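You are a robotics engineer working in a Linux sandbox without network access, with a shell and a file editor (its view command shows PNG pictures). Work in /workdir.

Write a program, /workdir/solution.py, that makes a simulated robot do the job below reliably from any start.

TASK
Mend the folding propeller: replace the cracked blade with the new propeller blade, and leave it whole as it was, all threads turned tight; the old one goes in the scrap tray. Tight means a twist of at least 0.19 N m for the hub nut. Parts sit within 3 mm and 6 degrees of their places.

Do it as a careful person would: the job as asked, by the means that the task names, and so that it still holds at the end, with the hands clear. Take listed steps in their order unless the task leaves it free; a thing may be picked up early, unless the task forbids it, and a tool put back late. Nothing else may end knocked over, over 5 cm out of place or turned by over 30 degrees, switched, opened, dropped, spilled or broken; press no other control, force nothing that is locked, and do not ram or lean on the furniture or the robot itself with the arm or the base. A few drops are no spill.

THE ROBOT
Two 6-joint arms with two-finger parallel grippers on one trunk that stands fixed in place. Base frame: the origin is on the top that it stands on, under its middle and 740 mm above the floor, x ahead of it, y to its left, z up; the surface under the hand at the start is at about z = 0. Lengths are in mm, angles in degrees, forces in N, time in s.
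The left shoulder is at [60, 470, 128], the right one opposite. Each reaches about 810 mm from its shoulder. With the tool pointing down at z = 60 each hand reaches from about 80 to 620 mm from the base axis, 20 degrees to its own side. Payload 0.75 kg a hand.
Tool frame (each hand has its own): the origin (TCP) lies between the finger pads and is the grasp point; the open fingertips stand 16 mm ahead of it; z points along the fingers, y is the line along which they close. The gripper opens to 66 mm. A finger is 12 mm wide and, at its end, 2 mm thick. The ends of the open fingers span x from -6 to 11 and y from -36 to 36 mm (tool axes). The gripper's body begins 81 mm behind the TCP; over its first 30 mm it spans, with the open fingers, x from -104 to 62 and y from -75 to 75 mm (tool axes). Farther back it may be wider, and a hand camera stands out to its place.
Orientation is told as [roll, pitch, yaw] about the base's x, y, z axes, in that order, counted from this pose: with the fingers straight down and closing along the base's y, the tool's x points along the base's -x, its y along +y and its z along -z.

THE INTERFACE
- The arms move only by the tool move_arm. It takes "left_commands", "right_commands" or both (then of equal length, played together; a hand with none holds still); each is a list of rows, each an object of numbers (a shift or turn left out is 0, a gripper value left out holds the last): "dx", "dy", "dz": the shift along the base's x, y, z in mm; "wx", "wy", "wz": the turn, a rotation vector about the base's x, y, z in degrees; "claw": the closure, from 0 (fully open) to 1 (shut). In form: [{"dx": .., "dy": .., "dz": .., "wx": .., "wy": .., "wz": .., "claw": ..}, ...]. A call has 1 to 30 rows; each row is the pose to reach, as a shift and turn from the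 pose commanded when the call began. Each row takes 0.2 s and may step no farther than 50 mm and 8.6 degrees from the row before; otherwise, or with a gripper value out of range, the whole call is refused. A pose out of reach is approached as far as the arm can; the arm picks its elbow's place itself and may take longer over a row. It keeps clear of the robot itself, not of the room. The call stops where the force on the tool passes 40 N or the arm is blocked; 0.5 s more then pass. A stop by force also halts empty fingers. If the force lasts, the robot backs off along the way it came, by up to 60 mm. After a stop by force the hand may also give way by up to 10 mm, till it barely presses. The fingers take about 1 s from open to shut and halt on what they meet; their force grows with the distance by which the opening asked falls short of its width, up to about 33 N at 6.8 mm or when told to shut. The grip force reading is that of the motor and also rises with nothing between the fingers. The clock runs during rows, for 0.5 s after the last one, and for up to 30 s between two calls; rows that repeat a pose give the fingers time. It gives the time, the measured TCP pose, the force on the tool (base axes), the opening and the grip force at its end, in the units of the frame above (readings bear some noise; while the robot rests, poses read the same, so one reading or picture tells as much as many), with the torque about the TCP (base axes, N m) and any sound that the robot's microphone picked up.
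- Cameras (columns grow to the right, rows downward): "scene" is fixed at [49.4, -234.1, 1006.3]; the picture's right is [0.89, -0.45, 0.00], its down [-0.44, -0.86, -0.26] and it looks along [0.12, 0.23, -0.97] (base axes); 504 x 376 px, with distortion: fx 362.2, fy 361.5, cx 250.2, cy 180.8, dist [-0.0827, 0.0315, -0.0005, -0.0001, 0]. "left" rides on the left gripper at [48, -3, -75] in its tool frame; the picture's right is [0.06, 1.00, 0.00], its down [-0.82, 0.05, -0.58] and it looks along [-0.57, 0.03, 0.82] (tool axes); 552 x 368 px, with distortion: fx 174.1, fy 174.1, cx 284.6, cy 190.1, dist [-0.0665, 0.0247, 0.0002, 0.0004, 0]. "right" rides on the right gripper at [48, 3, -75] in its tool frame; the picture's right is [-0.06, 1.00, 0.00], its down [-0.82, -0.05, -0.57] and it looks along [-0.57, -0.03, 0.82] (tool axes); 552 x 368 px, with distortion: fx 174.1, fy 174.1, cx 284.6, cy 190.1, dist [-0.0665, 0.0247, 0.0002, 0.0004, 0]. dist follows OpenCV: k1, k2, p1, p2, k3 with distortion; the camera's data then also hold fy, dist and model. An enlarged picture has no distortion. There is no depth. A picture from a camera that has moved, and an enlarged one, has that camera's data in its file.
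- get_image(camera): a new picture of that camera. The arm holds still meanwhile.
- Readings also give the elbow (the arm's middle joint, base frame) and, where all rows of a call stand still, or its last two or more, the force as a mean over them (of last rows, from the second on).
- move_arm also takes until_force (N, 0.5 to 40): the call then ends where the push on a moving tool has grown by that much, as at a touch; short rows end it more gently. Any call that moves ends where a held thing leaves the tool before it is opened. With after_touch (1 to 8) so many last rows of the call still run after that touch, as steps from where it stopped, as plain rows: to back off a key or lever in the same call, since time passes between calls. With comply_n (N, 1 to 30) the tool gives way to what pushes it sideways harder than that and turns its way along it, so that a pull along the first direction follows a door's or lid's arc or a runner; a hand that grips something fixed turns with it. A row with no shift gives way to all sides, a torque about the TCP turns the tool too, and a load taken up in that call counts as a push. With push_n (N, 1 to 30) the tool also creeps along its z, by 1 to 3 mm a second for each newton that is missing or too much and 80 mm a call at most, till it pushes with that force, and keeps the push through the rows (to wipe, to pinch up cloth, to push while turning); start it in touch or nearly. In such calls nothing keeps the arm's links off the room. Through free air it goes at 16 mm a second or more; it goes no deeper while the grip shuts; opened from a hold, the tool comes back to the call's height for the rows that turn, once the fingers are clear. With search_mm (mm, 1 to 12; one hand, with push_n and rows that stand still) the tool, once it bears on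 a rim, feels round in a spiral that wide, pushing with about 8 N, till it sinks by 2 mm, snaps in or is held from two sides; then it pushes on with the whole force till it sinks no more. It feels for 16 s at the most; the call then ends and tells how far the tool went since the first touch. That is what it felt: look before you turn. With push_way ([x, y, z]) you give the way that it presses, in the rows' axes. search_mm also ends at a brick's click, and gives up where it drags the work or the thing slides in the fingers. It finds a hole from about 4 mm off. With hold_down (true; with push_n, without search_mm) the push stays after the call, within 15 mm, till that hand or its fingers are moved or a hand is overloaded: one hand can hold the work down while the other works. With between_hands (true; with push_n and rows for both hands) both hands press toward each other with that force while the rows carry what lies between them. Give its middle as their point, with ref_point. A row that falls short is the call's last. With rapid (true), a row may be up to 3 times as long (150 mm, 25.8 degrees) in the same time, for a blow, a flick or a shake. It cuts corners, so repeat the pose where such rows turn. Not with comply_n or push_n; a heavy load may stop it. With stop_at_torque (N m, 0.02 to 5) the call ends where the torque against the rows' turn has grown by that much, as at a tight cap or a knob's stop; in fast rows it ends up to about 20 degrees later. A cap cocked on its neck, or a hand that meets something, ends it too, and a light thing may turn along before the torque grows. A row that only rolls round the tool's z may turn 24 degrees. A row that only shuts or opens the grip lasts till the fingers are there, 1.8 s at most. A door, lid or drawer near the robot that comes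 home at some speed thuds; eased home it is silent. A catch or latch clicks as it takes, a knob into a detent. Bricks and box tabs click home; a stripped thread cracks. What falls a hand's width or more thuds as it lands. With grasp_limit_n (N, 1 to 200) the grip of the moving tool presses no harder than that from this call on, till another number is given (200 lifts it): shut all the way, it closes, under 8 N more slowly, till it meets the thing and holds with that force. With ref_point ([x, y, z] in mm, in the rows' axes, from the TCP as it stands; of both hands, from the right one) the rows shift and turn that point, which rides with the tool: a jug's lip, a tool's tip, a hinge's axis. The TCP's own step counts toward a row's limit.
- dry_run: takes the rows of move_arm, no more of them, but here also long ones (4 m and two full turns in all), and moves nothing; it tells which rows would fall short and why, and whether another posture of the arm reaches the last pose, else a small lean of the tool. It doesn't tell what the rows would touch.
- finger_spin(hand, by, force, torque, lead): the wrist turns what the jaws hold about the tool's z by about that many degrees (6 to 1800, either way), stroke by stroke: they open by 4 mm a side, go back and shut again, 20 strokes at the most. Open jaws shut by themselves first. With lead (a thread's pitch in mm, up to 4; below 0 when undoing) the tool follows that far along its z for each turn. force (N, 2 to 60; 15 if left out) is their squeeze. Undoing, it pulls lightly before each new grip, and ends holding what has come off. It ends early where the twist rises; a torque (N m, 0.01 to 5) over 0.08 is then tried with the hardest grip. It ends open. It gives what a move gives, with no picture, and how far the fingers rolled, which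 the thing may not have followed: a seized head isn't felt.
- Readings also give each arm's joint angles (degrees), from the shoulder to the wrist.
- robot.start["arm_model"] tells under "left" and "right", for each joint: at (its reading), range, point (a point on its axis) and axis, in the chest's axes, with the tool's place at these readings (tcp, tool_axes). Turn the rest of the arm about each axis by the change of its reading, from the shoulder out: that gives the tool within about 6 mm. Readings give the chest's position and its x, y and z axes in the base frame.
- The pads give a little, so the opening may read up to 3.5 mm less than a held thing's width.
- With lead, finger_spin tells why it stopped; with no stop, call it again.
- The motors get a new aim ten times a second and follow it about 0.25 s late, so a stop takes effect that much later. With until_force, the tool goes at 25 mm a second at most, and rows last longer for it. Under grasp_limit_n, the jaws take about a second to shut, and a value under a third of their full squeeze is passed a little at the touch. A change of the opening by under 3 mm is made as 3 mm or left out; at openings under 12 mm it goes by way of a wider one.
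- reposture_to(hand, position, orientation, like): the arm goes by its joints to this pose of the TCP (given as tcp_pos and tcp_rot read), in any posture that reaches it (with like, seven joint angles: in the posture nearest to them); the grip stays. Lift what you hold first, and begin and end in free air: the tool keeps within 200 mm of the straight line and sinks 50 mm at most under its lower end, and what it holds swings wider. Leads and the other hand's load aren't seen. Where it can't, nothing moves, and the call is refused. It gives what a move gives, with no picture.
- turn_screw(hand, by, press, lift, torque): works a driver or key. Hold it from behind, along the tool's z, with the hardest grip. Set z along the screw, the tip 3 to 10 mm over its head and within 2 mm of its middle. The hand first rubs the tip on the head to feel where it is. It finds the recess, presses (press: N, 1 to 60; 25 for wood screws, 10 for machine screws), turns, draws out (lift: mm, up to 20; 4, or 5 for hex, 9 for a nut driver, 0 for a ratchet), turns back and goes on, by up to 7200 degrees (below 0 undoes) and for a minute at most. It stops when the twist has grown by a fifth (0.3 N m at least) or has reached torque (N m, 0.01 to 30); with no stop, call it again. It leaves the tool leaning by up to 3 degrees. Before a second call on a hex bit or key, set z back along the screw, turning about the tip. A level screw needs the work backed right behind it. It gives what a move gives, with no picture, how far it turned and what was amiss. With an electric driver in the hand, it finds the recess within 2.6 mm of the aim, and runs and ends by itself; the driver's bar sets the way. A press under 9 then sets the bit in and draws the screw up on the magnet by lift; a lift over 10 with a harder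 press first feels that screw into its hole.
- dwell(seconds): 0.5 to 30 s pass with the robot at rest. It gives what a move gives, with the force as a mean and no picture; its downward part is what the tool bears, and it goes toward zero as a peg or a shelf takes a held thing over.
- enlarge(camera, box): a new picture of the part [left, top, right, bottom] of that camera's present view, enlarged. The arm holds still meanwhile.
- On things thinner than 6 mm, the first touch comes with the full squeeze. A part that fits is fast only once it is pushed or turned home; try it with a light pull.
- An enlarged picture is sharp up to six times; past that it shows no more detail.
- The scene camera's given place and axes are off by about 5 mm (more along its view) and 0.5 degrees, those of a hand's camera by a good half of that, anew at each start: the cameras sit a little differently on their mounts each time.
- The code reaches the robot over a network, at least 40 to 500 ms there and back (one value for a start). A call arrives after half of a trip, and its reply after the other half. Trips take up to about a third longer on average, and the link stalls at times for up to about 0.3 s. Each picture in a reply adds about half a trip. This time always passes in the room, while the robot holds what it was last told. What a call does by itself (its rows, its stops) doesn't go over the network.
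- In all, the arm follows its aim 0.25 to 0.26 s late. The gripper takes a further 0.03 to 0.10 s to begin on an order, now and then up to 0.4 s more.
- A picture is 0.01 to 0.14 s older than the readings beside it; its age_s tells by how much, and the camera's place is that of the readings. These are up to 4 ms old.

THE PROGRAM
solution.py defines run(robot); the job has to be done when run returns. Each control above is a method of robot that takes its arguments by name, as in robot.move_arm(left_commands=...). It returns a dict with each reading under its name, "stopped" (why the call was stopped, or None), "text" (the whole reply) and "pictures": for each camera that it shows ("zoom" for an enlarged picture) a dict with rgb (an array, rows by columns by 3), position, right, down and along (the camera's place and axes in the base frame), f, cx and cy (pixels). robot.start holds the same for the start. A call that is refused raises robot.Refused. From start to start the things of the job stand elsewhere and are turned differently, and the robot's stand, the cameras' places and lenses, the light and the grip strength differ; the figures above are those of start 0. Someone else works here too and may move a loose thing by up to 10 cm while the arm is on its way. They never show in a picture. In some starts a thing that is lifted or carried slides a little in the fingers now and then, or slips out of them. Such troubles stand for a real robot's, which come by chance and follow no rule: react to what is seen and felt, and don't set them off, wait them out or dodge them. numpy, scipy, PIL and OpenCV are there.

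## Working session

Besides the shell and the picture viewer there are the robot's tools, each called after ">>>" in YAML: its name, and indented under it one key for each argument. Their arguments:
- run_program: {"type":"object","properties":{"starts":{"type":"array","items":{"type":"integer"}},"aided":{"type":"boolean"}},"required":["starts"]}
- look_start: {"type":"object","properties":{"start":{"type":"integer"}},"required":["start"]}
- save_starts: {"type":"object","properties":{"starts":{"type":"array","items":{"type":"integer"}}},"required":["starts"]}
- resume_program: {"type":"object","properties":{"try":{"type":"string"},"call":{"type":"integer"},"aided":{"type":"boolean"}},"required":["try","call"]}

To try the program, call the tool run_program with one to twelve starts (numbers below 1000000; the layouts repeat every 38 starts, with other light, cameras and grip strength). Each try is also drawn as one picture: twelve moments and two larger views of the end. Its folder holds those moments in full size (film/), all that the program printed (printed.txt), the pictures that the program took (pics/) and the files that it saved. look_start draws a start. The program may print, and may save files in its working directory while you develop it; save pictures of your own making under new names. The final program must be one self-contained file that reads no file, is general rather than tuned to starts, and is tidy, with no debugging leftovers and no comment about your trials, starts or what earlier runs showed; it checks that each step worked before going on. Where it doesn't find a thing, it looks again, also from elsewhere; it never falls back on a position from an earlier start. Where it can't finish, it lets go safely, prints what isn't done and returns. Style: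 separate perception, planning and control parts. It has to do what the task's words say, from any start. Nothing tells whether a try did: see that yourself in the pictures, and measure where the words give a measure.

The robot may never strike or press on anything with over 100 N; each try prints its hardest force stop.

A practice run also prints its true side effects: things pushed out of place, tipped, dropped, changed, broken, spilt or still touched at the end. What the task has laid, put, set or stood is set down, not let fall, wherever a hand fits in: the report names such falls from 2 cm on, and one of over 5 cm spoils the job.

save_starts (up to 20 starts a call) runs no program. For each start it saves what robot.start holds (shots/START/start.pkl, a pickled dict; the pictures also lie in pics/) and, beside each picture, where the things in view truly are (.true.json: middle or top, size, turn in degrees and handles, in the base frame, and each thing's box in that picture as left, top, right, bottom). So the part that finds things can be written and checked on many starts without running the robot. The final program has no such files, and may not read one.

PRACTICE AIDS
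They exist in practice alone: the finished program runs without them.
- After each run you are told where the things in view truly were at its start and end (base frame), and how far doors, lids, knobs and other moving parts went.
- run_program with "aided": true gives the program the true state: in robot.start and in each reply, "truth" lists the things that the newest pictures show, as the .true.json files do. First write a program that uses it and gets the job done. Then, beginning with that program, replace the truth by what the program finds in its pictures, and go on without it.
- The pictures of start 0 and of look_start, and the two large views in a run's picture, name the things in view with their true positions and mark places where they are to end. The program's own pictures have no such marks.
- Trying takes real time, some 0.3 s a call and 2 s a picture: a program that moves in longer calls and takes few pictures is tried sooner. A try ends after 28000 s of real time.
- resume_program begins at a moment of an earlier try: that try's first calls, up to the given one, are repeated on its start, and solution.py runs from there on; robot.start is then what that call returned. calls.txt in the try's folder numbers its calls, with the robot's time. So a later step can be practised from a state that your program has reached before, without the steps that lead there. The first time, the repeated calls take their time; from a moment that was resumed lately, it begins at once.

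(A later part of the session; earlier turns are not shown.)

>>> run_program:
  starts: [2000,2001,2002,2003,2004,2005,2006,2007,2008,2009,2010,2011]

```text
start 2000: the program ran to its end; ended at 574 s after 462 calls; force stops 0; side effects: none; picture: runs/067_start2000/film.png
truly, at the start (base frame, mm): propeller blade middle [227.0, 340.0, 28.0], turned 38.0 degrees; propeller blade middle [215.0, 153.0, 49.0], turned 90.0 degrees; clamp bar middle [215.0, 50.0, 57.0], turned -90.0 degrees; spinner middle [215.0, 50.0, 85.0], turned -90.0 degrees; cracked blade middle [215.0, -53.0, 49.0], turned -90.0 degrees; scrap tray top [202.0, -266.0, 4.0], turned -118.0 degrees; blade rest middle [225.0, 339.0, 12.0], turned -52.0 degrees; leaflet middle [554.0, 74.0, 133.0], turned -80.0 degrees; scrap tray middle [202.0, -266.0, 14.0], turned -118.0 degrees; parts bin middle [550.0, 390.0, 30.0], turned -90.0 degrees; copper link middle [-20.0, -150.0, 8.0], turned -90.0 degrees
truly, at the end (base frame, mm): propeller blade middle [215.0, -53.0, 49.0], turned -90.0 degrees; propeller blade middle [215.0, 153.0, 49.0], turned 90.0 degrees; clamp bar middle [215.0, 49.0, 57.0], turned -91.0 degrees; spinner middle [215.0, 50.0, 85.0], turned -90.0 degrees; cracked blade middle [200.0, -267.0, 8.0], turned -28.0 degrees; scrap tray top [202.0, -265.0, 4.0], turned -119.0 degrees; blade rest middle [225.0, 339.0, 12.0], turned -52.0 degrees; parts bin middle [550.0, 390.0, 30.0], turned -90.0 degrees; field case middle [570.0, -380.0, 38.0], turned -90.0 degrees; parts bin middle [550.0, 560.0, 30.0], turned -90.0 degrees; scrap tray middle [202.0, -265.0, 14.0], turned -119.0 degrees
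The propeller is mended.

start 2001: the program ran to its end; ended at 672 s after 470 calls; force stops 0; side effects: none; picture: runs/067_start2001/film.png
truly, at the start (base frame, mm): propeller blade middle [163.0, 308.0, 28.0], turned 24.0 degrees; propeller blade middle [215.0, 103.0, 49.0], turned 90.0 degrees; clamp bar middle [215.0, 0.0, 57.0], turned -90.0 degrees; spinner middle [215.0, 0.0, 85.0], turned -90.0 degrees; cracked blade middle [215.0, -103.0, 49.0], turned -90.0 degrees; scrap tray top [202.0, -215.0, 4.0], turned -97.0 degrees; leaflet middle [558.0, 12.0, 133.0], turned -100.0 degrees; scrap tray middle [202.0, -215.0, 14.0], turned -97.0 degrees; blade rest middle [161.0, 308.0, 12.0], turned -66.0 degrees; parts bin middle [550.0, 340.0, 30.0], turned -90.0 degrees; copper link middle [-20.0, -200.0, 8.0], turned -90.0 degrees
truly, at the end (base frame, mm): propeller blade middle [215.0, -103.0, 49.0], turned -90.0 degrees; propeller blade middle [215.0, 103.0, 49.0], turned 90.0 degrees; clamp bar middle [215.0, 0.0, 57.0], turned -90.0 degrees; spinner middle [215.0, 0.0, 85.0], turned -90.0 degrees; cracked blade middle [202.0, -212.0, 8.0], turned -8.0 degrees; scrap tray top [202.0, -215.0, 4.0], turned -97.0 degrees; field case middle [570.0, -430.0, 38.0], turned -90.0 degrees; parts bin middle [550.0, 510.0, 30.0], turned -90.0 degrees; blade rest middle [161.0, 308.0, 12.0], turned -66.0 degrees; parts bin middle [550.0, 340.0, 30.0], turned -90.0 degrees; scrap tray middle [202.0, -215.0, 14.0], turned -97.0 degrees
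The propeller is mended.

start 2002: the program ran to its end; ended at 627 s after 495 calls; force stops 0; side effects: none; picture: runs/067_start2002/film.png
truly, at the start (base frame, mm): propeller blade middle [247.0, 288.0, 28.0], turned 3.0 degrees; propeller blade middle [215.0, 153.0, 49.0], turned 90.0 degrees; clamp bar middle [215.0, 50.0, 57.0], turned -90.0 degrees; spinner middle [215.0, 50.0, 85.0], turned -90.0 degrees; cracked blade middle [215.0, -53.0, 49.0], turned -90.0 degrees; scrap tray top [305.0, -289.0, 4.0], turned -84.0 degrees; blade rest middle [245.0, 288.0, 12.0], turned -87.0 degrees; leaflet middle [514.0, 40.0, 133.0], turned -83.0 degrees; scrap tray middle [305.0, -289.0, 14.0], turned -84.0 degrees; parts bin middle [550.0, 390.0, 30.0], turned -90.0 degrees; copper link middle [-20.0, -150.0, 8.0], turned -90.0 degrees
truly, at the end (base frame, mm): propeller blade middle [215.0, -53.0, 49.0], turned -90.0 degrees; propeller blade middle [215.0, 153.0, 49.0], turned 90.0 degrees; clamp bar middle [215.0, 49.0, 57.0], turned -90.0 degrees; spinner middle [215.0, 50.0, 85.0], turned -90.0 degrees; cracked blade middle [303.0, -287.0, 8.0], turned -175.0 degrees; scrap tray top [306.0, -289.0, 4.0], turned -84.0 degrees; scrap tray middle [306.0, -289.0, 14.0], turned -84.0 degrees; blade rest middle [245.0, 288.0, 12.0], turned -87.0 degrees; parts bin middle [550.0, 390.0, 30.0], turned -90.0 degrees; parts bin middle [550.0, 560.0, 30.0], turned -90.0 degrees; field case middle [570.0, -380.0, 38.0], turned -90.0 degrees
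Could not take the clamp bar off: the left arm did not get there: stopped in row 15 (left hand): the held thing left the tool; the commanded pose is now the measured one.
The propeller is mended.

start 2003: the program ran to its end; ended at 777 s after 455 calls; force stops 0; side effects: none; picture: runs/067_start2003/film.png
truly, at the start (base frame, mm): propeller blade middle [277.0, 382.0, 28.0], turned 5.0 degrees; propeller blade middle [215.0, 153.0, 49.0], turned 90.0 degrees; clamp bar middle [215.0, 50.0, 57.0], turned -90.0 degrees; spinner middle [215.0, 50.0, 85.0], turned -90.0 degrees; cracked blade middle [215.0, -53.0, 49.0], turned -90.0 degrees; scrap tray top [305.0, -270.0, 4.0], turned -82.0 degrees; leaflet middle [431.0, 50.0, 133.0], turned -102.0 degrees; blade rest middle [275.0, 382.0, 12.0], turned -85.0 degrees; scrap tray middle [305.0, -270.0, 14.0], turned -82.0 degrees; copper link middle [-20.0, -150.0, 8.0], turned -90.0 degrees; parts bin middle [550.0, 390.0, 30.0], turned -90.0 degrees
truly, at the end (base frame, mm): propeller blade middle [215.0, -53.0, 49.0], turned -90.0 degrees; propeller blade middle [215.0, 153.0, 49.0], turned 90.0 degrees; clamp bar middle [215.0, 49.0, 57.0], turned -90.0 degrees; spinner middle [215.0, 50.0, 85.0], turned -90.0 degrees; cracked blade middle [302.0, -268.0, 8.0], turned -172.0 degrees; scrap tray top [305.0, -270.0, 4.0], turned -82.0 degrees; blade rest middle [275.0, 382.0, 12.0], turned -85.0 degrees; scrap tray middle [305.0, -270.0, 14.0], turned -82.0 degrees; parts bin middle [550.0, 390.0, 30.0], turned -90.0 degrees; parts bin middle [550.0, 560.0, 30.0], turned -90.0 degrees; field case middle [570.0, -380.0, 38.0], turned -90.0 degrees
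The propeller is mended.

start 2004: the program ran to its end; ended at 697 s after 510 calls; force stops 0; side effects: none; picture: runs/067_start2004/film.png
truly, at the start (base frame, mm): propeller blade middle [263.0, 398.0, 28.0], turned -18.0 degrees; propeller blade middle [215.0, 203.0, 49.0], turned 90.0 degrees; clamp bar middle [215.0, 100.0, 57.0], turned -90.0 degrees; spinner middle [215.0, 100.0, 85.0], turned -90.0 degrees; cracked blade middle [215.0, -3.0, 49.0], turned -90.0 degrees; scrap tray top [195.0, -254.0, 4.0], turned -64.0 degrees; leaflet middle [403.0, 84.0, 133.0], turned -85.0 degrees; blade rest middle [261.0, 399.0, 12.0], turned -108.0 degrees; scrap tray middle [195.0, -254.0, 14.0], turned -64.0 degrees; copper link middle [-20.0, -100.0, 8.0], turned -90.0 degrees; parts bin middle [550.0, 440.0, 30.0], turned -90.0 degrees
truly, at the end (base frame, mm): propeller blade middle [215.0, -3.0, 49.0], turned -90.0 degrees; propeller blade middle [215.0, 203.0, 49.0], turned 90.0 degrees; clamp bar middle [215.0, 100.0, 57.0], turned -90.0 degrees; spinner middle [215.0, 100.0, 85.0], turned -90.0 degrees; cracked blade middle [195.0, -246.0, 8.0], turned -154.0 degrees; scrap tray top [195.0, -254.0, 4.0], turned -64.0 degrees; blade rest middle [261.0, 399.0, 12.0], turned -108.0 degrees; parts bin middle [550.0, 440.0, 30.0], turned -90.0 degrees; field case middle [570.0, -330.0, 38.0], turned -90.0 degrees; parts bin middle [550.0, 610.0, 30.0], turned -90.0 degrees; scrap tray middle [195.0, -254.0, 14.0], turned -64.0 degrees; leaflet middle [403.0, 84.0, 133.0], turned -85.0 degrees
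The propeller is mended.

start 2005: the program ran to its end; ended at 621 s after 464 calls; force stops 0; side effects: none; picture: runs/067_start2005/film.png
truly, at the start (base frame, mm): propeller blade middle [146.0, 313.0, 28.0], turned 16.0 degrees; propeller blade middle [165.0, 153.0, 49.0], turned 90.0 degrees; clamp bar middle [165.0, 50.0, 57.0], turned -90.0 degrees; spinner middle [165.0, 50.0, 85.0], turned -90.0 degrees; cracked blade middle [165.0, -53.0, 49.0], turned -90.0 degrees; scrap tray top [245.0, -279.0, 4.0], turned -115.0 degrees; leaflet middle [514.0, 61.0, 133.0], turned -79.0 degrees; parts bin middle [500.0, 390.0, 30.0], turned -90.0 degrees; blade rest middle [145.0, 313.0, 12.0], turned -74.0 degrees; scrap tray middle [245.0, -279.0, 14.0], turned -115.0 degrees; parts bin middle [500.0, 560.0, 30.0], turned -90.0 degrees; field case middle [520.0, -380.0, 38.0], turned -90.0 degrees
truly, at the end (base frame, mm): propeller blade middle [165.0, -53.0, 49.0], turned -90.0 degrees; propeller blade middle [165.0, 153.0, 49.0], turned 90.0 degrees; clamp bar middle [165.0, 50.0, 57.0], turned -91.0 degrees; spinner middle [165.0, 50.0, 85.0], turned -90.0 degrees; cracked blade middle [249.0, -277.0, 8.0], turned -25.0 degrees; scrap tray top [245.0, -279.0, 4.0], turned -115.0 degrees; field case middle [520.0, -380.0, 38.0], turned -90.0 degrees; parts bin middle [500.0, 390.0, 30.0], turned -90.0 degrees; parts bin middle [500.0, 560.0, 30.0], turned -90.0 degrees; scrap tray middle [245.0, -279.0, 14.0], turned -115.0 degrees; blade rest middle [145.0, 313.0, 12.0], turned -74.0 degrees
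The propeller is mended.

start 2006: the program ran to its end; ended at 677 s after 485 calls; force stops 0; side effects: none; picture: runs/067_start2006/film.png
truly, at the start (base frame, mm): propeller blade middle [135.0, 251.0, 28.0], turned -5.0 degrees; propeller blade middle [165.0, 103.0, 49.0], turned 90.0 degrees; clamp bar middle [165.0, 0.0, 57.0], turned -90.0 degrees; spinner middle [165.0, 0.0, 85.0], turned -90.0 degrees; cracked blade middle [165.0, -103.0, 49.0], turned -90.0 degrees; scrap tray top [185.0, -233.0, 4.0], turned -71.0 degrees; leaflet middle [460.0, -9.0, 133.0], turned -91.0 degrees; scrap tray middle [185.0, -233.0, 14.0], turned -71.0 degrees; blade rest middle [133.0, 251.0, 12.0], turned -95.0 degrees; parts bin middle [500.0, 340.0, 30.0], turned -90.0 degrees; field case middle [520.0, -430.0, 38.0], turned -90.0 degrees
truly, at the end (base frame, mm): propeller blade middle [165.0, -103.0, 49.0], turned -90.0 degrees; propeller blade middle [165.0, 103.0, 49.0], turned 90.0 degrees; clamp bar middle [165.0, 0.0, 57.0], turned -90.0 degrees; spinner middle [165.0, 0.0, 85.0], turned -91.0 degrees; cracked blade middle [183.0, -230.0, 8.0], turned -161.0 degrees; scrap tray top [185.0, -233.0, 4.0], turned -71.0 degrees; field case middle [520.0, -430.0, 38.0], turned -90.0 degrees; parts bin middle [500.0, 510.0, 30.0], turned -90.0 degrees; parts bin middle [500.0, 340.0, 30.0], turned -90.0 degrees; scrap tray middle [185.0, -233.0, 14.0], turned -71.0 degrees; blade rest middle [133.0, 251.0, 12.0], turned -95.0 degrees
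The propeller is mended.

start 2007: the program ran to its end; ended at 675 s after 432 calls; force stops 0; side effects: none; picture: runs/067_start2007/film.png
truly, at the start (base frame, mm): propeller blade middle [300.0, 375.0, 28.0], turned -26.0 degrees; propeller blade middle [215.0, 153.0, 49.0], turned 90.0 degrees; clamp bar middle [215.0, 50.0, 57.0], turned -90.0 degrees; spinner middle [215.0, 50.0, 85.0], turned -90.0 degrees; cracked blade middle [215.0, -53.0, 49.0], turned -90.0 degrees; scrap tray top [249.0, -296.0, 4.0], turned -98.0 degrees; leaflet middle [427.0, 45.0, 133.0], turned -86.0 degrees; blade rest middle [298.0, 375.0, 12.0], turned -116.0 degrees; scrap tray middle [249.0, -296.0, 14.0], turned -98.0 degrees; parts bin middle [550.0, 390.0, 30.0], turned -90.0 degrees
truly, at the end (base frame, mm): propeller blade middle [215.0, -53.0, 49.0], turned -90.0 degrees; propeller blade middle [215.0, 153.0, 49.0], turned 90.0 degrees; clamp bar middle [215.0, 50.0, 57.0], turned -90.0 degrees; spinner middle [215.0, 50.0, 85.0], turned -91.0 degrees; cracked blade middle [245.0, -296.0, 8.0], turned -8.0 degrees; scrap tray top [249.0, -296.0, 4.0], turned -98.0 degrees; blade rest middle [298.0, 375.0, 12.0], turned -116.0 degrees; scrap tray middle [249.0, -296.0, 14.0], turned -98.0 degrees; parts bin middle [550.0, 390.0, 30.0], turned -90.0 degrees; field case middle [570.0, -380.0, 38.0], turned -90.0 degrees; parts bin middle [550.0, 560.0, 30.0], turned -90.0 degrees
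The propeller is mended.

start 2008: the program ran to its end; ended at 773 s after 459 calls; force stops 0; side effects: none; picture: runs/067_start2008/film.png
truly, at the start (base frame, mm): propeller blade middle [277.0, 405.0, 28.0], turned 14.0 degrees; propeller blade middle [215.0, 203.0, 49.0], turned 90.0 degrees; clamp bar middle [215.0, 100.0, 57.0], turned -90.0 degrees; spinner middle [215.0, 100.0, 85.0], turned -90.0 degrees; cracked blade middle [215.0, -3.0, 49.0], turned -90.0 degrees; field case middle [570.0, -330.0, 38.0], turned -90.0 degrees; blade rest middle [275.0, 405.0, 12.0], turned -76.0 degrees; parts bin middle [550.0, 440.0, 30.0], turned -90.0 degrees; leaflet middle [525.0, 127.0, 133.0], turned -92.0 degrees; scrap tray middle [196.0, -214.0, 14.0], turned -118.0 degrees; parts bin middle [550.0, 610.0, 30.0], turned -90.0 degrees
truly, at the end (base frame, mm): propeller blade middle [215.0, -3.0, 49.0], turned -90.0 degrees; propeller blade middle [215.0, 203.0, 49.0], turned 90.0 degrees; clamp bar middle [215.0, 100.0, 57.0], turned -90.0 degrees; spinner middle [215.0, 100.0, 85.0], turned -90.0 degrees; cracked blade middle [207.0, -201.0, 8.0], turned -29.0 degrees; scrap tray top [196.0, -214.0, 4.0], turned -118.0 degrees; blade rest middle [275.0, 405.0, 12.0], turned -76.0 degrees; parts bin middle [550.0, 440.0, 30.0], turned -90.0 degrees; parts bin middle [550.0, 610.0, 30.0], turned -90.0 degrees; field case middle [570.0, -330.0, 38.0], turned -90.0 degrees; scrap tray middle [196.0, -214.0, 14.0], turned -118.0 degrees; leaflet middle [525.0, 127.0, 133.0], turned -92.0 degrees
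The propeller is mended.

start 2009: the program ran to its end; ended at 561 s after 433 calls; force stops 0; side effects: none; picture: runs/067_start2009/film.png
truly, at the start (base frame, mm): propeller blade middle [197.0, 270.0, 28.0], turned 34.0 degrees; propeller blade middle [215.0, 53.0, 49.0], turned 90.0 degrees; clamp bar middle [215.0, -50.0, 57.0], turned -90.0 degrees; spinner middle [215.0, -50.0, 85.0], turned -90.0 degrees; cracked blade middle [215.0, -153.0, 49.0], turned -90.0 degrees; scrap tray top [272.0, -392.0, 4.0], turned -120.0 degrees; leaflet middle [460.0, -38.0, 133.0], turned -88.0 degrees; scrap tray middle [272.0, -392.0, 14.0], turned -120.0 degrees; blade rest middle [195.0, 269.0, 12.0], turned -56.0 degrees; copper link middle [-20.0, -250.0, 8.0], turned -90.0 degrees; parts bin middle [550.0, 290.0, 30.0], turned -90.0 degrees
truly, at the end (base frame, mm): propeller blade middle [215.0, -153.0, 49.0], turned -90.0 degrees; propeller blade middle [215.0, 53.0, 49.0], turned 90.0 degrees; clamp bar middle [215.0, -51.0, 57.0], turned -90.0 degrees; hub nut middle [215.0, -50.0, 69.0], turned 152.0 degrees; spinner middle [215.0, -50.0, 85.0], turned -89.0 degrees; cracked blade middle [274.0, -389.0, 8.0], turned 149.0 degrees; scrap tray top [272.0, -392.0, 4.0], turned -120.0 degrees; scrap tray middle [272.0, -392.0, 14.0], turned -120.0 degrees; field case middle [570.0, -480.0, 38.0], turned -90.0 degrees; parts bin middle [550.0, 460.0, 30.0], turned -90.0 degrees; blade rest middle [195.0, 269.0, 12.0], turned -56.0 degrees; parts bin middle [550.0, 290.0, 30.0], turned -90.0 degrees
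The propeller is mended.

start 2010: the program ran to its end; ended at 633 s after 462 calls; force stops 0; side effects: none; picture: runs/067_start2010/film.png
truly, at the start (base frame, mm): propeller blade middle [241.0, 245.0, 28.0], turned -23.0 degrees; propeller blade middle [215.0, 53.0, 49.0], turned 90.0 degrees; clamp bar middle [215.0, -50.0, 57.0], turned -90.0 degrees; spinner middle [215.0, -50.0, 85.0], turned -90.0 degrees; cracked blade middle [215.0, -153.0, 49.0], turned -90.0 degrees; scrap tray top [297.0, -372.0, 4.0], turned -82.0 degrees; leaflet middle [545.0, -57.0, 133.0], turned -80.0 degrees; blade rest middle [240.0, 245.0, 12.0], turned -113.0 degrees; scrap tray middle [297.0, -372.0, 14.0], turned -82.0 degrees; copper link middle [-20.0, -250.0, 8.0], turned -90.0 degrees; parts bin middle [550.0, 290.0, 30.0], turned -90.0 degrees
truly, at the end (base frame, mm): propeller blade middle [215.0, -153.0, 49.0], turned -90.0 degrees; propeller blade middle [215.0, 53.0, 49.0], turned 90.0 degrees; clamp bar middle [215.0, -51.0, 57.0], turned -91.0 degrees; hub nut middle [215.0, -50.0, 69.0], turned 118.0 degrees; spinner middle [215.0, -50.0, 85.0], turned -90.0 degrees; cracked blade middle [295.0, -369.0, 8.0], turned -172.0 degrees; scrap tray top [297.0, -372.0, 4.0], turned -82.0 degrees; scrap tray middle [297.0, -372.0, 14.0], turned -82.0 degrees; field case middle [570.0, -480.0, 38.0], turned -90.0 degrees; blade rest middle [240.0, 245.0, 12.0], turned -113.0 degrees; parts bin middle [550.0, 290.0, 30.0], turned -90.0 degrees
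The propeller is mended.

start 2011: the program ran to its end; ended at 709 s after 446 calls; force stops 0; side effects: none; picture: runs/067_start2011/film.png
truly, at the start (base frame, mm): propeller blade middle [277.0, 416.0, 28.0], turned 8.0 degrees; propeller blade middle [215.0, 203.0, 49.0], turned 90.0 degrees; clamp bar middle [215.0, 100.0, 57.0], turned -90.0 degrees; spinner middle [215.0, 100.0, 85.0], turned -90.0 degrees; cracked blade middle [215.0, -3.0, 49.0], turned -90.0 degrees; scrap tray top [313.0, -246.0, 4.0], turned -110.0 degrees; blade rest middle [275.0, 416.0, 12.0], turned -82.0 degrees; scrap tray middle [313.0, -246.0, 14.0], turned -110.0 degrees; leaflet middle [560.0, 94.0, 133.0], turned -102.0 degrees; parts bin middle [550.0, 440.0, 30.0], turned -90.0 degrees; copper link middle [-20.0, -100.0, 8.0], turned -90.0 degrees; parts bin middle [550.0, 610.0, 30.0], turned -90.0 degrees
truly, at the end (base frame, mm): propeller blade middle [215.0, -3.0, 49.0], turned -90.0 degrees; propeller blade middle [215.0, 203.0, 49.0], turned 90.0 degrees; clamp bar middle [215.0, 100.0, 57.0], turned -90.0 degrees; spinner middle [215.0, 100.0, 85.0], turned -90.0 degrees; cracked blade middle [316.0, -239.0, 8.0], turned -21.0 degrees; scrap tray top [313.0, -246.0, 4.0], turned -110.0 degrees; blade rest middle [275.0, 416.0, 12.0], turned -82.0 degrees; parts bin middle [550.0, 440.0, 30.0], turned -90.0 degrees; scrap tray middle [313.0, -246.0, 14.0], turned -110.0 degrees; parts bin middle [550.0, 610.0, 30.0], turned -90.0 degrees; field case middle [570.0, -330.0, 38.0], turned -90.0 degrees
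The propeller is mended.
```

View /workdir/runs/067_start2002/film.png

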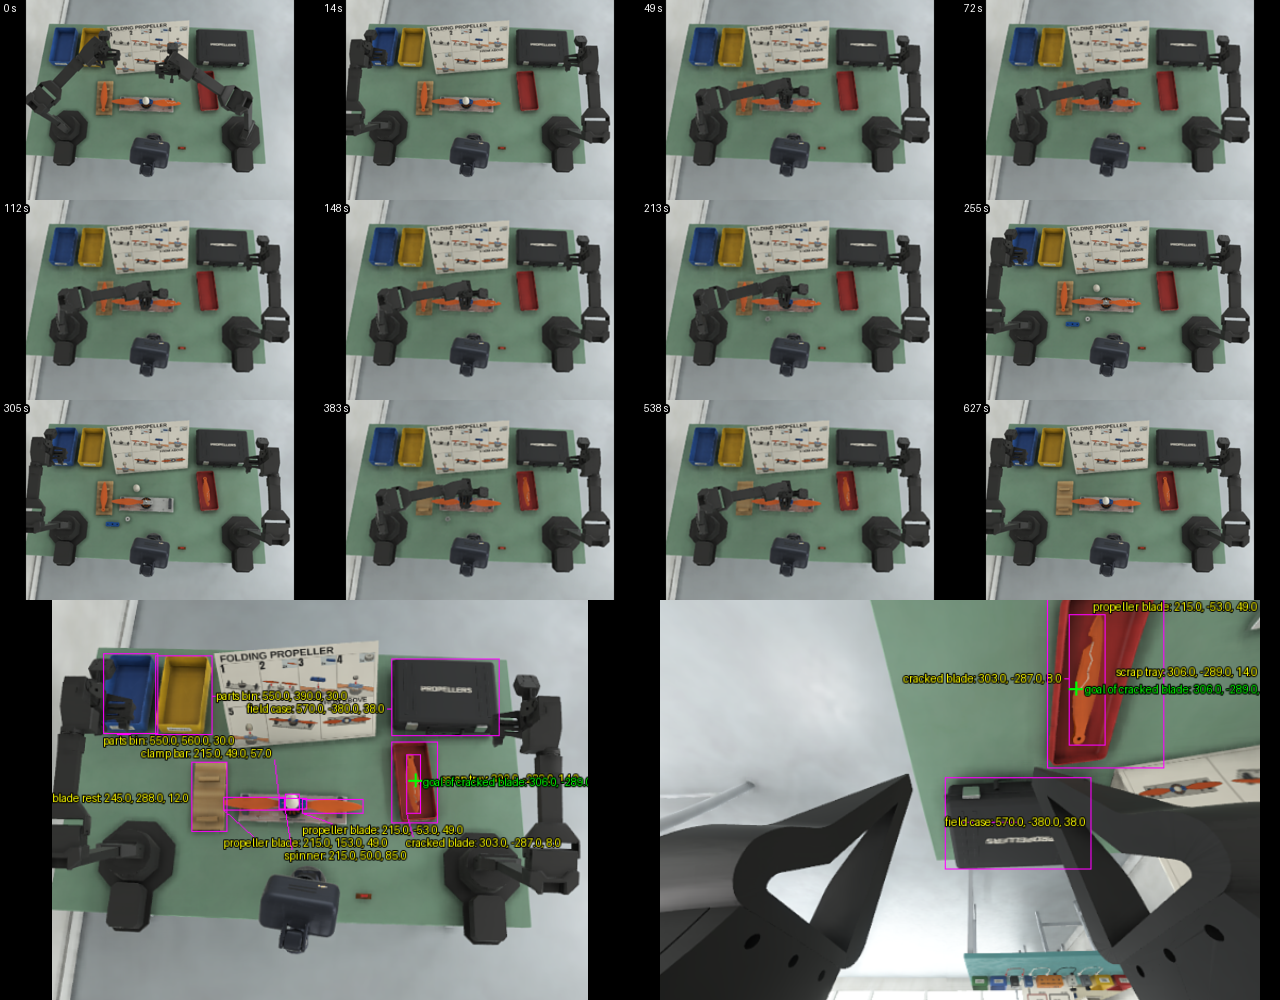

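>>> run_program:
  starts: [2012,2013,2014,2015,2016,2017,2018,2019,2020,2021,2022,2023]

```text
start 2012: the program ran to its end; ended at 796 s after 489 calls; force stops 0; side effects: none; picture: runs/068_start2012/film.png
truly, at the start (base frame, mm): propeller blade middle [279.0, 344.0, 28.0], turned -37.0 degrees; propeller blade middle [215.0, 153.0, 49.0], turned 90.0 degrees; clamp bar middle [215.0, 50.0, 57.0], turned -90.0 degrees; spinner middle [215.0, 50.0, 85.0], turned -90.0 degrees; cracked blade middle [215.0, -53.0, 49.0], turned -90.0 degrees; scrap tray top [188.0, -273.0, 4.0], turned -94.0 degrees; blade rest middle [278.0, 345.0, 12.0], turned -127.0 degrees; scrap tray middle [188.0, -273.0, 14.0], turned -94.0 degrees; leaflet middle [571.0, 92.0, 133.0], turned -90.0 degrees; parts bin middle [550.0, 390.0, 30.0], turned -90.0 degrees; field case middle [570.0, -380.0, 38.0], turned -90.0 degrees
truly, at the end (base frame, mm): propeller blade middle [215.0, -53.0, 49.0], turned -90.0 degrees; propeller blade middle [215.0, 153.0, 49.0], turned 90.0 degrees; clamp bar middle [215.0, 49.0, 57.0], turned -90.0 degrees; spinner middle [215.0, 50.0, 85.0], turned -90.0 degrees; cracked blade middle [188.0, -275.0, 8.0], turned 176.0 degrees; scrap tray top [188.0, -273.0, 4.0], turned -94.0 degrees; blade rest middle [278.0, 345.0, 12.0], turned -127.0 degrees; parts bin middle [550.0, 390.0, 30.0], turned -90.0 degrees; field case middle [570.0, -380.0, 38.0], turned -90.0 degrees; parts bin middle [550.0, 560.0, 30.0], turned -90.0 degrees; scrap tray middle [188.0, -273.0, 14.0], turned -94.0 degrees
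The propeller is mended.

start 2013: the program ran to its end; ended at 700 s after 475 calls; force stops 0; side effects: none; picture: runs/068_start2013/film.png
truly, at the start (base frame, mm): propeller blade middle [249.0, 349.0, 28.0], turned 16.0 degrees; propeller blade middle [215.0, 153.0, 49.0], turned 90.0 degrees; clamp bar middle [215.0, 50.0, 57.0], turned -90.0 degrees; spinner middle [215.0, 50.0, 85.0], turned -90.0 degrees; cracked blade middle [215.0, -53.0, 49.0], turned -90.0 degrees; scrap tray top [308.0, -267.0, 4.0], turned -97.0 degrees; leaflet middle [508.0, 74.0, 133.0], turned -88.0 degrees; blade rest middle [248.0, 348.0, 12.0], turned -74.0 degrees; scrap tray middle [308.0, -267.0, 14.0], turned -97.0 degrees; parts bin middle [550.0, 390.0, 30.0], turned -90.0 degrees; copper link middle [-20.0, -150.0, 8.0], turned -90.0 degrees
truly, at the end (base frame, mm): propeller blade middle [215.0, -53.0, 49.0], turned -90.0 degrees; propeller blade middle [215.0, 153.0, 49.0], turned 90.0 degrees; clamp bar middle [215.0, 50.0, 57.0], turned -90.0 degrees; spinner middle [215.0, 50.0, 85.0], turned -90.0 degrees; cracked blade middle [307.0, -266.0, 8.0], turned -8.0 degrees; scrap tray top [309.0, -267.0, 4.0], turned -98.0 degrees; blade rest middle [248.0, 348.0, 12.0], turned -74.0 degrees; scrap tray middle [309.0, -267.0, 14.0], turned -98.0 degrees; field case middle [570.0, -380.0, 38.0], turned -90.0 degrees; parts bin middle [550.0, 390.0, 30.0], turned -90.0 degrees; parts bin middle [550.0, 560.0, 30.0], turned -90.0 degrees
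The propeller is mended.

start 2014: the program ran to its end; ended at 597 s after 442 calls; force stops 0; side effects: none; picture: runs/068_start2014/film.png
truly, at the start (base frame, mm): propeller blade middle [175.0, 293.0, 28.0], turned 37.0 degrees; propeller blade middle [215.0, 53.0, 49.0], turned 90.0 degrees; clamp bar middle [215.0, -50.0, 57.0], turned -90.0 degrees; spinner middle [215.0, -50.0, 85.0], turned -90.0 degrees; cracked blade middle [215.0, -153.0, 49.0], turned -90.0 degrees; scrap tray top [170.0, -275.0, 4.0], turned -95.0 degrees; scrap tray middle [170.0, -275.0, 14.0], turned -95.0 degrees; leaflet middle [545.0, -91.0, 133.0], turned -92.0 degrees; blade rest middle [173.0, 292.0, 12.0], turned -53.0 degrees; parts bin middle [550.0, 290.0, 30.0], turned -90.0 degrees; copper link middle [-20.0, -250.0, 8.0], turned -90.0 degrees; field case middle [570.0, -480.0, 38.0], turned -90.0 degrees
truly, at the end (base frame, mm): propeller blade middle [215.0, -153.0, 49.0], turned -90.0 degrees; propeller blade middle [215.0, 53.0, 49.0], turned 90.0 degrees; clamp bar middle [216.0, -50.0, 57.0], turned -90.0 degrees; spinner middle [215.0, -50.0, 85.0], turned -90.0 degrees; cracked blade middle [171.0, -274.0, 8.0], turned 173.0 degrees; scrap tray top [170.0, -275.0, 4.0], turned -95.0 degrees; field case middle [570.0, -480.0, 38.0], turned -90.0 degrees; parts bin middle [550.0, 460.0, 30.0], turned -90.0 degrees; scrap tray middle [170.0, -275.0, 14.0], turned -95.0 degrees; blade rest middle [173.0, 292.0, 12.0], turned -53.0 degrees; parts bin middle [550.0, 290.0, 30.0], turned -90.0 degrees
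The propeller is mended.

start 2015: the program ran to its end; ended at 615 s after 477 calls; force stops 0; side effects: none; picture: runs/068_start2015/film.png
truly, at the start (base frame, mm): propeller blade middle [172.0, 288.0, 28.0], turned 32.0 degrees; propeller blade middle [165.0, 103.0, 49.0], turned 90.0 degrees; clamp bar middle [165.0, 0.0, 57.0], turned -90.0 degrees; spinner middle [165.0, 0.0, 85.0], turned -90.0 degrees; cracked blade middle [165.0, -103.0, 49.0], turned -90.0 degrees; scrap tray top [130.0, -250.0, 4.0], turned -111.0 degrees; leaflet middle [482.0, -15.0, 133.0], turned -94.0 degrees; blade rest middle [170.0, 288.0, 12.0], turned -58.0 degrees; scrap tray middle [130.0, -250.0, 14.0], turned -111.0 degrees; parts bin middle [500.0, 340.0, 30.0], turned -90.0 degrees; field case middle [520.0, -430.0, 38.0], turned -90.0 degrees
truly, at the end (base frame, mm): propeller blade middle [165.0, -103.0, 49.0], turned -90.0 degrees; propeller blade middle [165.0, 103.0, 49.0], turned 90.0 degrees; clamp bar middle [166.0, -1.0, 57.0], turned -90.0 degrees; spinner middle [165.0, 0.0, 85.0], turned -91.0 degrees; cracked blade middle [135.0, -250.0, 8.0], turned -22.0 degrees; scrap tray top [131.0, -250.0, 4.0], turned -111.0 degrees; field case middle [520.0, -430.0, 38.0], turned -90.0 degrees; parts bin middle [500.0, 510.0, 30.0], turned -90.0 degrees; parts bin middle [500.0, 340.0, 30.0], turned -90.0 degrees; blade rest middle [170.0, 288.0, 12.0], turned -58.0 degrees; scrap tray middle [131.0, -250.0, 14.0], turned -111.0 degrees
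The propeller is mended.

start 2016: the program ran to its end; ended at 641 s after 501 calls; force stops 0; side effects: none; picture: runs/068_start2016/film.png
truly, at the start (base frame, mm): propeller blade middle [115.0, 266.0, 28.0], turned 25.0 degrees; propeller blade middle [165.0, 103.0, 49.0], turned 90.0 degrees; clamp bar middle [165.0, 0.0, 57.0], turned -90.0 degrees; spinner middle [165.0, 0.0, 85.0], turned -90.0 degrees; cracked blade middle [165.0, -103.0, 49.0], turned -90.0 degrees; scrap tray top [143.0, -276.0, 4.0], turned -93.0 degrees; leaflet middle [516.0, -18.0, 133.0], turned -99.0 degrees; scrap tray middle [143.0, -276.0, 14.0], turned -93.0 degrees; blade rest middle [113.0, 265.0, 12.0], turned -65.0 degrees; parts bin middle [500.0, 340.0, 30.0], turned -90.0 degrees; field case middle [520.0, -430.0, 38.0], turned -90.0 degrees
truly, at the end (base frame, mm): propeller blade middle [165.0, -102.0, 49.0], turned -90.0 degrees; propeller blade middle [165.0, 103.0, 49.0], turned 90.0 degrees; clamp bar middle [165.0, 0.0, 57.0], turned -90.0 degrees; spinner middle [165.0, 0.0, 85.0], turned -90.0 degrees; cracked blade middle [142.0, -274.0, 8.0], turned 177.0 degrees; scrap tray top [143.0, -276.0, 4.0], turned -93.0 degrees; field case middle [520.0, -430.0, 38.0], turned -90.0 degrees; parts bin middle [500.0, 510.0, 30.0], turned -90.0 degrees; parts bin middle [500.0, 340.0, 30.0], turned -90.0 degrees; scrap tray middle [143.0, -276.0, 14.0], turned -93.0 degrees; blade rest middle [113.0, 265.0, 12.0], turned -65.0 degrees
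The propeller is mended.

start 2017: the program ran to its end; ended at 670 s after 440 calls; force stops 0; side effects: none; picture: runs/068_start2017/film.png
truly, at the start (base frame, mm): propeller blade middle [269.0, 372.0, 28.0], turned -5.0 degrees; propeller blade middle [215.0, 153.0, 49.0], turned 90.0 degrees; clamp bar middle [215.0, 50.0, 57.0], turned -90.0 degrees; spinner middle [215.0, 50.0, 85.0], turned -90.0 degrees; cracked blade middle [215.0, -53.0, 49.0], turned -90.0 degrees; scrap tray top [247.0, -273.0, 4.0], turned -72.0 degrees; leaflet middle [549.0, 48.0, 133.0], turned -94.0 degrees; blade rest middle [267.0, 372.0, 12.0], turned -95.0 degrees; scrap tray middle [247.0, -273.0, 14.0], turned -72.0 degrees; parts bin middle [550.0, 390.0, 30.0], turned -90.0 degrees; field case middle [570.0, -380.0, 38.0], turned -90.0 degrees; copper link middle [-20.0, -150.0, 8.0], turned -90.0 degrees
truly, at the end (base frame, mm): propeller blade middle [215.0, -53.0, 49.0], turned -90.0 degrees; propeller blade middle [215.0, 153.0, 49.0], turned 90.0 degrees; clamp bar middle [216.0, 49.0, 57.0], turned -90.0 degrees; spinner middle [215.0, 50.0, 85.0], turned -90.0 degrees; cracked blade middle [247.0, -270.0, 8.0], turned -163.0 degrees; scrap tray top [247.0, -273.0, 4.0], turned -72.0 degrees; blade rest middle [267.0, 372.0, 12.0], turned -95.0 degrees; scrap tray middle [247.0, -273.0, 14.0], turned -72.0 degrees; parts bin middle [550.0, 390.0, 30.0], turned -90.0 degrees; parts bin middle [550.0, 560.0, 30.0], turned -90.0 degrees; field case middle [570.0, -380.0, 38.0], turned -90.0 degrees
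The propeller is mended.

start 2018: the program ran to its end; ended at 567 s after 449 calls; force stops 0; side effects: none; picture: runs/068_start2018/film.png
truly, at the start (base frame, mm): propeller blade middle [288.0, 428.0, 28.0], turned 15.0 degrees; propeller blade middle [215.0, 203.0, 49.0], turned 90.0 degrees; clamp bar middle [215.0, 100.0, 57.0], turned -90.0 degrees; spinner middle [215.0, 100.0, 85.0], turned -90.0 degrees; cracked blade middle [215.0, -3.0, 49.0], turned -90.0 degrees; scrap tray top [227.0, -221.0, 4.0], turned -127.0 degrees; blade rest middle [286.0, 427.0, 12.0], turned -75.0 degrees; field case middle [570.0, -330.0, 38.0], turned -90.0 degrees; parts bin middle [550.0, 440.0, 30.0], turned -90.0 degrees; leaflet middle [497.0, 100.0, 133.0], turned -99.0 degrees; scrap tray middle [227.0, -221.0, 14.0], turned -127.0 degrees; parts bin middle [550.0, 610.0, 30.0], turned -90.0 degrees
truly, at the end (base frame, mm): propeller blade middle [215.0, -2.0, 49.0], turned -90.0 degrees; propeller blade middle [215.0, 203.0, 49.0], turned 90.0 degrees; clamp bar middle [215.0, 100.0, 57.0], turned -90.0 degrees; spinner middle [215.0, 100.0, 85.0], turned -90.0 degrees; cracked blade middle [228.0, -221.0, 8.0], turned -38.0 degrees; scrap tray top [227.0, -221.0, 4.0], turned -127.0 degrees; blade rest middle [286.0, 427.0, 12.0], turned -75.0 degrees; parts bin middle [550.0, 440.0, 30.0], turned -90.0 degrees; parts bin middle [550.0, 610.0, 30.0], turned -90.0 degrees; field case middle [570.0, -330.0, 38.0], turned -90.0 degrees; scrap tray middle [227.0, -221.0, 14.0], turned -127.0 degrees; leaflet middle [497.0, 100.0, 133.0], turned -99.0 degrees
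The propeller is mended.

start 2019: the program ran to its end; ended at 620 s after 467 calls; force stops 0; side effects: none; picture: runs/068_start2019/film.png
truly, at the start (base frame, mm): propeller blade middle [123.0, 297.0, 28.0], turned 9.0 degrees; propeller blade middle [165.0, 103.0, 49.0], turned 90.0 degrees; clamp bar middle [165.0, 0.0, 57.0], turned -90.0 degrees; spinner middle [165.0, 0.0, 85.0], turned -90.0 degrees; cracked blade middle [165.0, -103.0, 49.0], turned -90.0 degrees; scrap tray top [144.0, -268.0, 4.0], turned -120.0 degrees; leaflet middle [446.0, -10.0, 133.0], turned -88.0 degrees; scrap tray middle [144.0, -268.0, 14.0], turned -120.0 degrees; parts bin middle [500.0, 340.0, 30.0], turned -90.0 degrees; blade rest middle [121.0, 297.0, 12.0], turned -81.0 degrees; field case middle [520.0, -430.0, 38.0], turned -90.0 degrees
truly, at the end (base frame, mm): propeller blade middle [165.0, -103.0, 49.0], turned -90.0 degrees; propeller blade middle [165.0, 103.0, 49.0], turned 90.0 degrees; clamp bar middle [165.0, 0.0, 57.0], turned -90.0 degrees; spinner middle [165.0, 0.0, 85.0], turned -90.0 degrees; cracked blade middle [146.0, -264.0, 8.0], turned -30.0 degrees; scrap tray top [144.0, -268.0, 4.0], turned -120.0 degrees; field case middle [520.0, -430.0, 38.0], turned -90.0 degrees; parts bin middle [500.0, 510.0, 30.0], turned -90.0 degrees; parts bin middle [500.0, 340.0, 30.0], turned -90.0 degrees; scrap tray middle [144.0, -268.0, 14.0], turned -120.0 degrees; blade rest middle [121.0, 297.0, 12.0], turned -81.0 degrees
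The propeller is mended.

start 2020: the program ran to its end; ended at 628 s after 499 calls; force stops 0; side effects: none; picture: runs/068_start2020/film.png
truly, at the start (base frame, mm): propeller blade middle [254.0, 351.0, 28.0], turned 16.0 degrees; propeller blade middle [165.0, 203.0, 49.0], turned 90.0 degrees; clamp bar middle [165.0, 100.0, 57.0], turned -90.0 degrees; spinner middle [165.0, 100.0, 85.0], turned -90.0 degrees; cracked blade middle [165.0, -3.0, 49.0], turned -90.0 degrees; scrap tray top [254.0, -230.0, 4.0], turned -79.0 degrees; leaflet middle [505.0, 80.0, 133.0], turned -87.0 degrees; blade rest middle [253.0, 350.0, 12.0], turned -74.0 degrees; parts bin middle [500.0, 440.0, 30.0], turned -90.0 degrees; scrap tray middle [254.0, -230.0, 14.0], turned -79.0 degrees; parts bin middle [500.0, 610.0, 30.0], turned -90.0 degrees; copper link middle [-70.0, -100.0, 8.0], turned -90.0 degrees; field case middle [520.0, -330.0, 38.0], turned -90.0 degrees
truly, at the end (base frame, mm): propeller blade middle [165.0, -3.0, 49.0], turned -90.0 degrees; propeller blade middle [165.0, 203.0, 49.0], turned 90.0 degrees; clamp bar middle [165.0, 100.0, 57.0], turned -90.0 degrees; spinner middle [165.0, 100.0, 85.0], turned -103.0 degrees; cracked blade middle [253.0, -227.0, 8.0], turned -170.0 degrees; scrap tray top [254.0, -230.0, 4.0], turned -79.0 degrees; blade rest middle [253.0, 350.0, 12.0], turned -74.0 degrees; parts bin middle [500.0, 440.0, 30.0], turned -90.0 degrees; parts bin middle [500.0, 610.0, 30.0], turned -90.0 degrees; field case middle [520.0, -330.0, 38.0], turned -90.0 degrees; scrap tray middle [254.0, -230.0, 14.0], turned -79.0 degrees
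The propeller is mended.

start 2021: the program ran to its end; ended at 775 s after 520 calls; force stops 0; side effects: none; picture: runs/068_start2021/film.png
truly, at the start (base frame, mm): propeller blade middle [181.0, 297.0, 28.0], turned 26.0 degrees; propeller blade middle [215.0, 103.0, 49.0], turned 90.0 degrees; clamp bar middle [215.0, 0.0, 57.0], turned -90.0 degrees; spinner middle [215.0, 0.0, 85.0], turned -90.0 degrees; cracked blade middle [215.0, -103.0, 49.0], turned -90.0 degrees; scrap tray top [293.0, -344.0, 4.0], turned -75.0 degrees; leaflet middle [517.0, 2.0, 133.0], turned -98.0 degrees; scrap tray middle [293.0, -344.0, 14.0], turned -75.0 degrees; blade rest middle [179.0, 297.0, 12.0], turned -64.0 degrees; parts bin middle [550.0, 340.0, 30.0], turned -90.0 degrees; copper link middle [-20.0, -200.0, 8.0], turned -90.0 degrees; field case middle [570.0, -430.0, 38.0], turned -90.0 degrees
truly, at the end (base frame, mm): propeller blade middle [215.0, -103.0, 49.0], turned -90.0 degrees; propeller blade middle [215.0, 103.0, 49.0], turned 90.0 degrees; clamp bar middle [215.0, 0.0, 57.0], turned -91.0 degrees; spinner middle [215.0, 0.0, 85.0], turned -93.0 degrees; cracked blade middle [294.0, -341.0, 8.0], turned -165.0 degrees; scrap tray top [293.0, -344.0, 4.0], turned -75.0 degrees; scrap tray middle [293.0, -344.0, 14.0], turned -75.0 degrees; parts bin middle [550.0, 510.0, 30.0], turned -90.0 degrees; blade rest middle [179.0, 297.0, 12.0], turned -64.0 degrees; field case middle [570.0, -430.0, 38.0], turned -90.0 degrees; parts bin middle [550.0, 340.0, 30.0], turned -90.0 degrees
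Could not press the spinner on: the spinner is not where it was.
The propeller is mended.

start 2022: the program ran to its end; ended at 576 s after 432 calls; force stops 0; side effects: none; picture: runs/068_start2022/film.png
truly, at the start (base frame, mm): propeller blade middle [103.0, 304.0, 28.0], turned 17.0 degrees; propeller blade middle [115.0, 103.0, 49.0], turned 90.0 degrees; clamp bar middle [115.0, 0.0, 57.0], turned -90.0 degrees; spinner middle [115.0, 0.0, 85.0], turned -90.0 degrees; cracked blade middle [115.0, -103.0, 49.0], turned -90.0 degrees; scrap tray top [231.0, 6.0, 4.0], turned -167.0 degrees; leaflet middle [452.0, 7.0, 133.0], turned -81.0 degrees; scrap tray middle [231.0, 6.0, 14.0], turned -167.0 degrees; parts bin middle [450.0, 340.0, 30.0], turned -90.0 degrees; parts bin middle [450.0, 510.0, 30.0], turned -90.0 degrees; blade rest middle [101.0, 304.0, 12.0], turned -73.0 degrees
truly, at the end (base frame, mm): propeller blade middle [115.0, -103.0, 49.0], turned -90.0 degrees; propeller blade middle [115.0, 103.0, 49.0], turned 90.0 degrees; clamp bar middle [116.0, -1.0, 57.0], turned -90.0 degrees; spinner middle [115.0, 0.0, 85.0], turned -90.0 degrees; cracked blade middle [230.0, 0.0, 8.0], turned -77.0 degrees; scrap tray top [231.0, 5.0, 4.0], turned -167.0 degrees; field case middle [470.0, -430.0, 38.0], turned -90.0 degrees; parts bin middle [450.0, 510.0, 30.0], turned -90.0 degrees; parts bin middle [450.0, 340.0, 30.0], turned -90.0 degrees; blade rest middle [101.0, 304.0, 12.0], turned -73.0 degrees
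The propeller is mended.

start 2023: the program ran to its end; ended at 648 s after 493 calls; force stops 0; side effects: none; picture: runs/068_start2023/film.png
truly, at the start (base frame, mm): propeller blade middle [202.0, 305.0, 28.0], turned -34.0 degrees; propeller blade middle [215.0, 103.0, 49.0], turned 90.0 degrees; clamp bar middle [215.0, 0.0, 57.0], turned -90.0 degrees; spinner middle [215.0, 0.0, 85.0], turned -90.0 degrees; cracked blade middle [215.0, -103.0, 49.0], turned -90.0 degrees; scrap tray top [246.0, -296.0, 4.0], turned -101.0 degrees; leaflet middle [516.0, -3.0, 133.0], turned -83.0 degrees; scrap tray middle [246.0, -296.0, 14.0], turned -101.0 degrees; blade rest middle [200.0, 306.0, 12.0], turned -124.0 degrees; parts bin middle [550.0, 340.0, 30.0], turned -90.0 degrees; copper link middle [-20.0, -200.0, 8.0], turned -90.0 degrees; field case middle [570.0, -430.0, 38.0], turned -90.0 degrees
truly, at the end (base frame, mm): propeller blade middle [215.0, -103.0, 49.0], turned -90.0 degrees; propeller blade middle [215.0, 103.0, 49.0], turned 90.0 degrees; clamp bar middle [215.0, 0.0, 57.0], turned -90.0 degrees; spinner middle [215.0, 0.0, 85.0], turned -90.0 degrees; cracked blade middle [246.0, -293.0, 8.0], turned -11.0 degrees; scrap tray top [247.0, -296.0, 4.0], turned -101.0 degrees; scrap tray middle [247.0, -296.0, 14.0], turned -101.0 degrees; field case middle [570.0, -430.0, 38.0], turned -90.0 degrees; parts bin middle [550.0, 510.0, 30.0], turned -90.0 degrees; blade rest middle [200.0, 306.0, 12.0], turned -124.0 degrees; parts bin middle [550.0, 340.0, 30.0], turned -90.0 degrees
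The propeller is mended.
```

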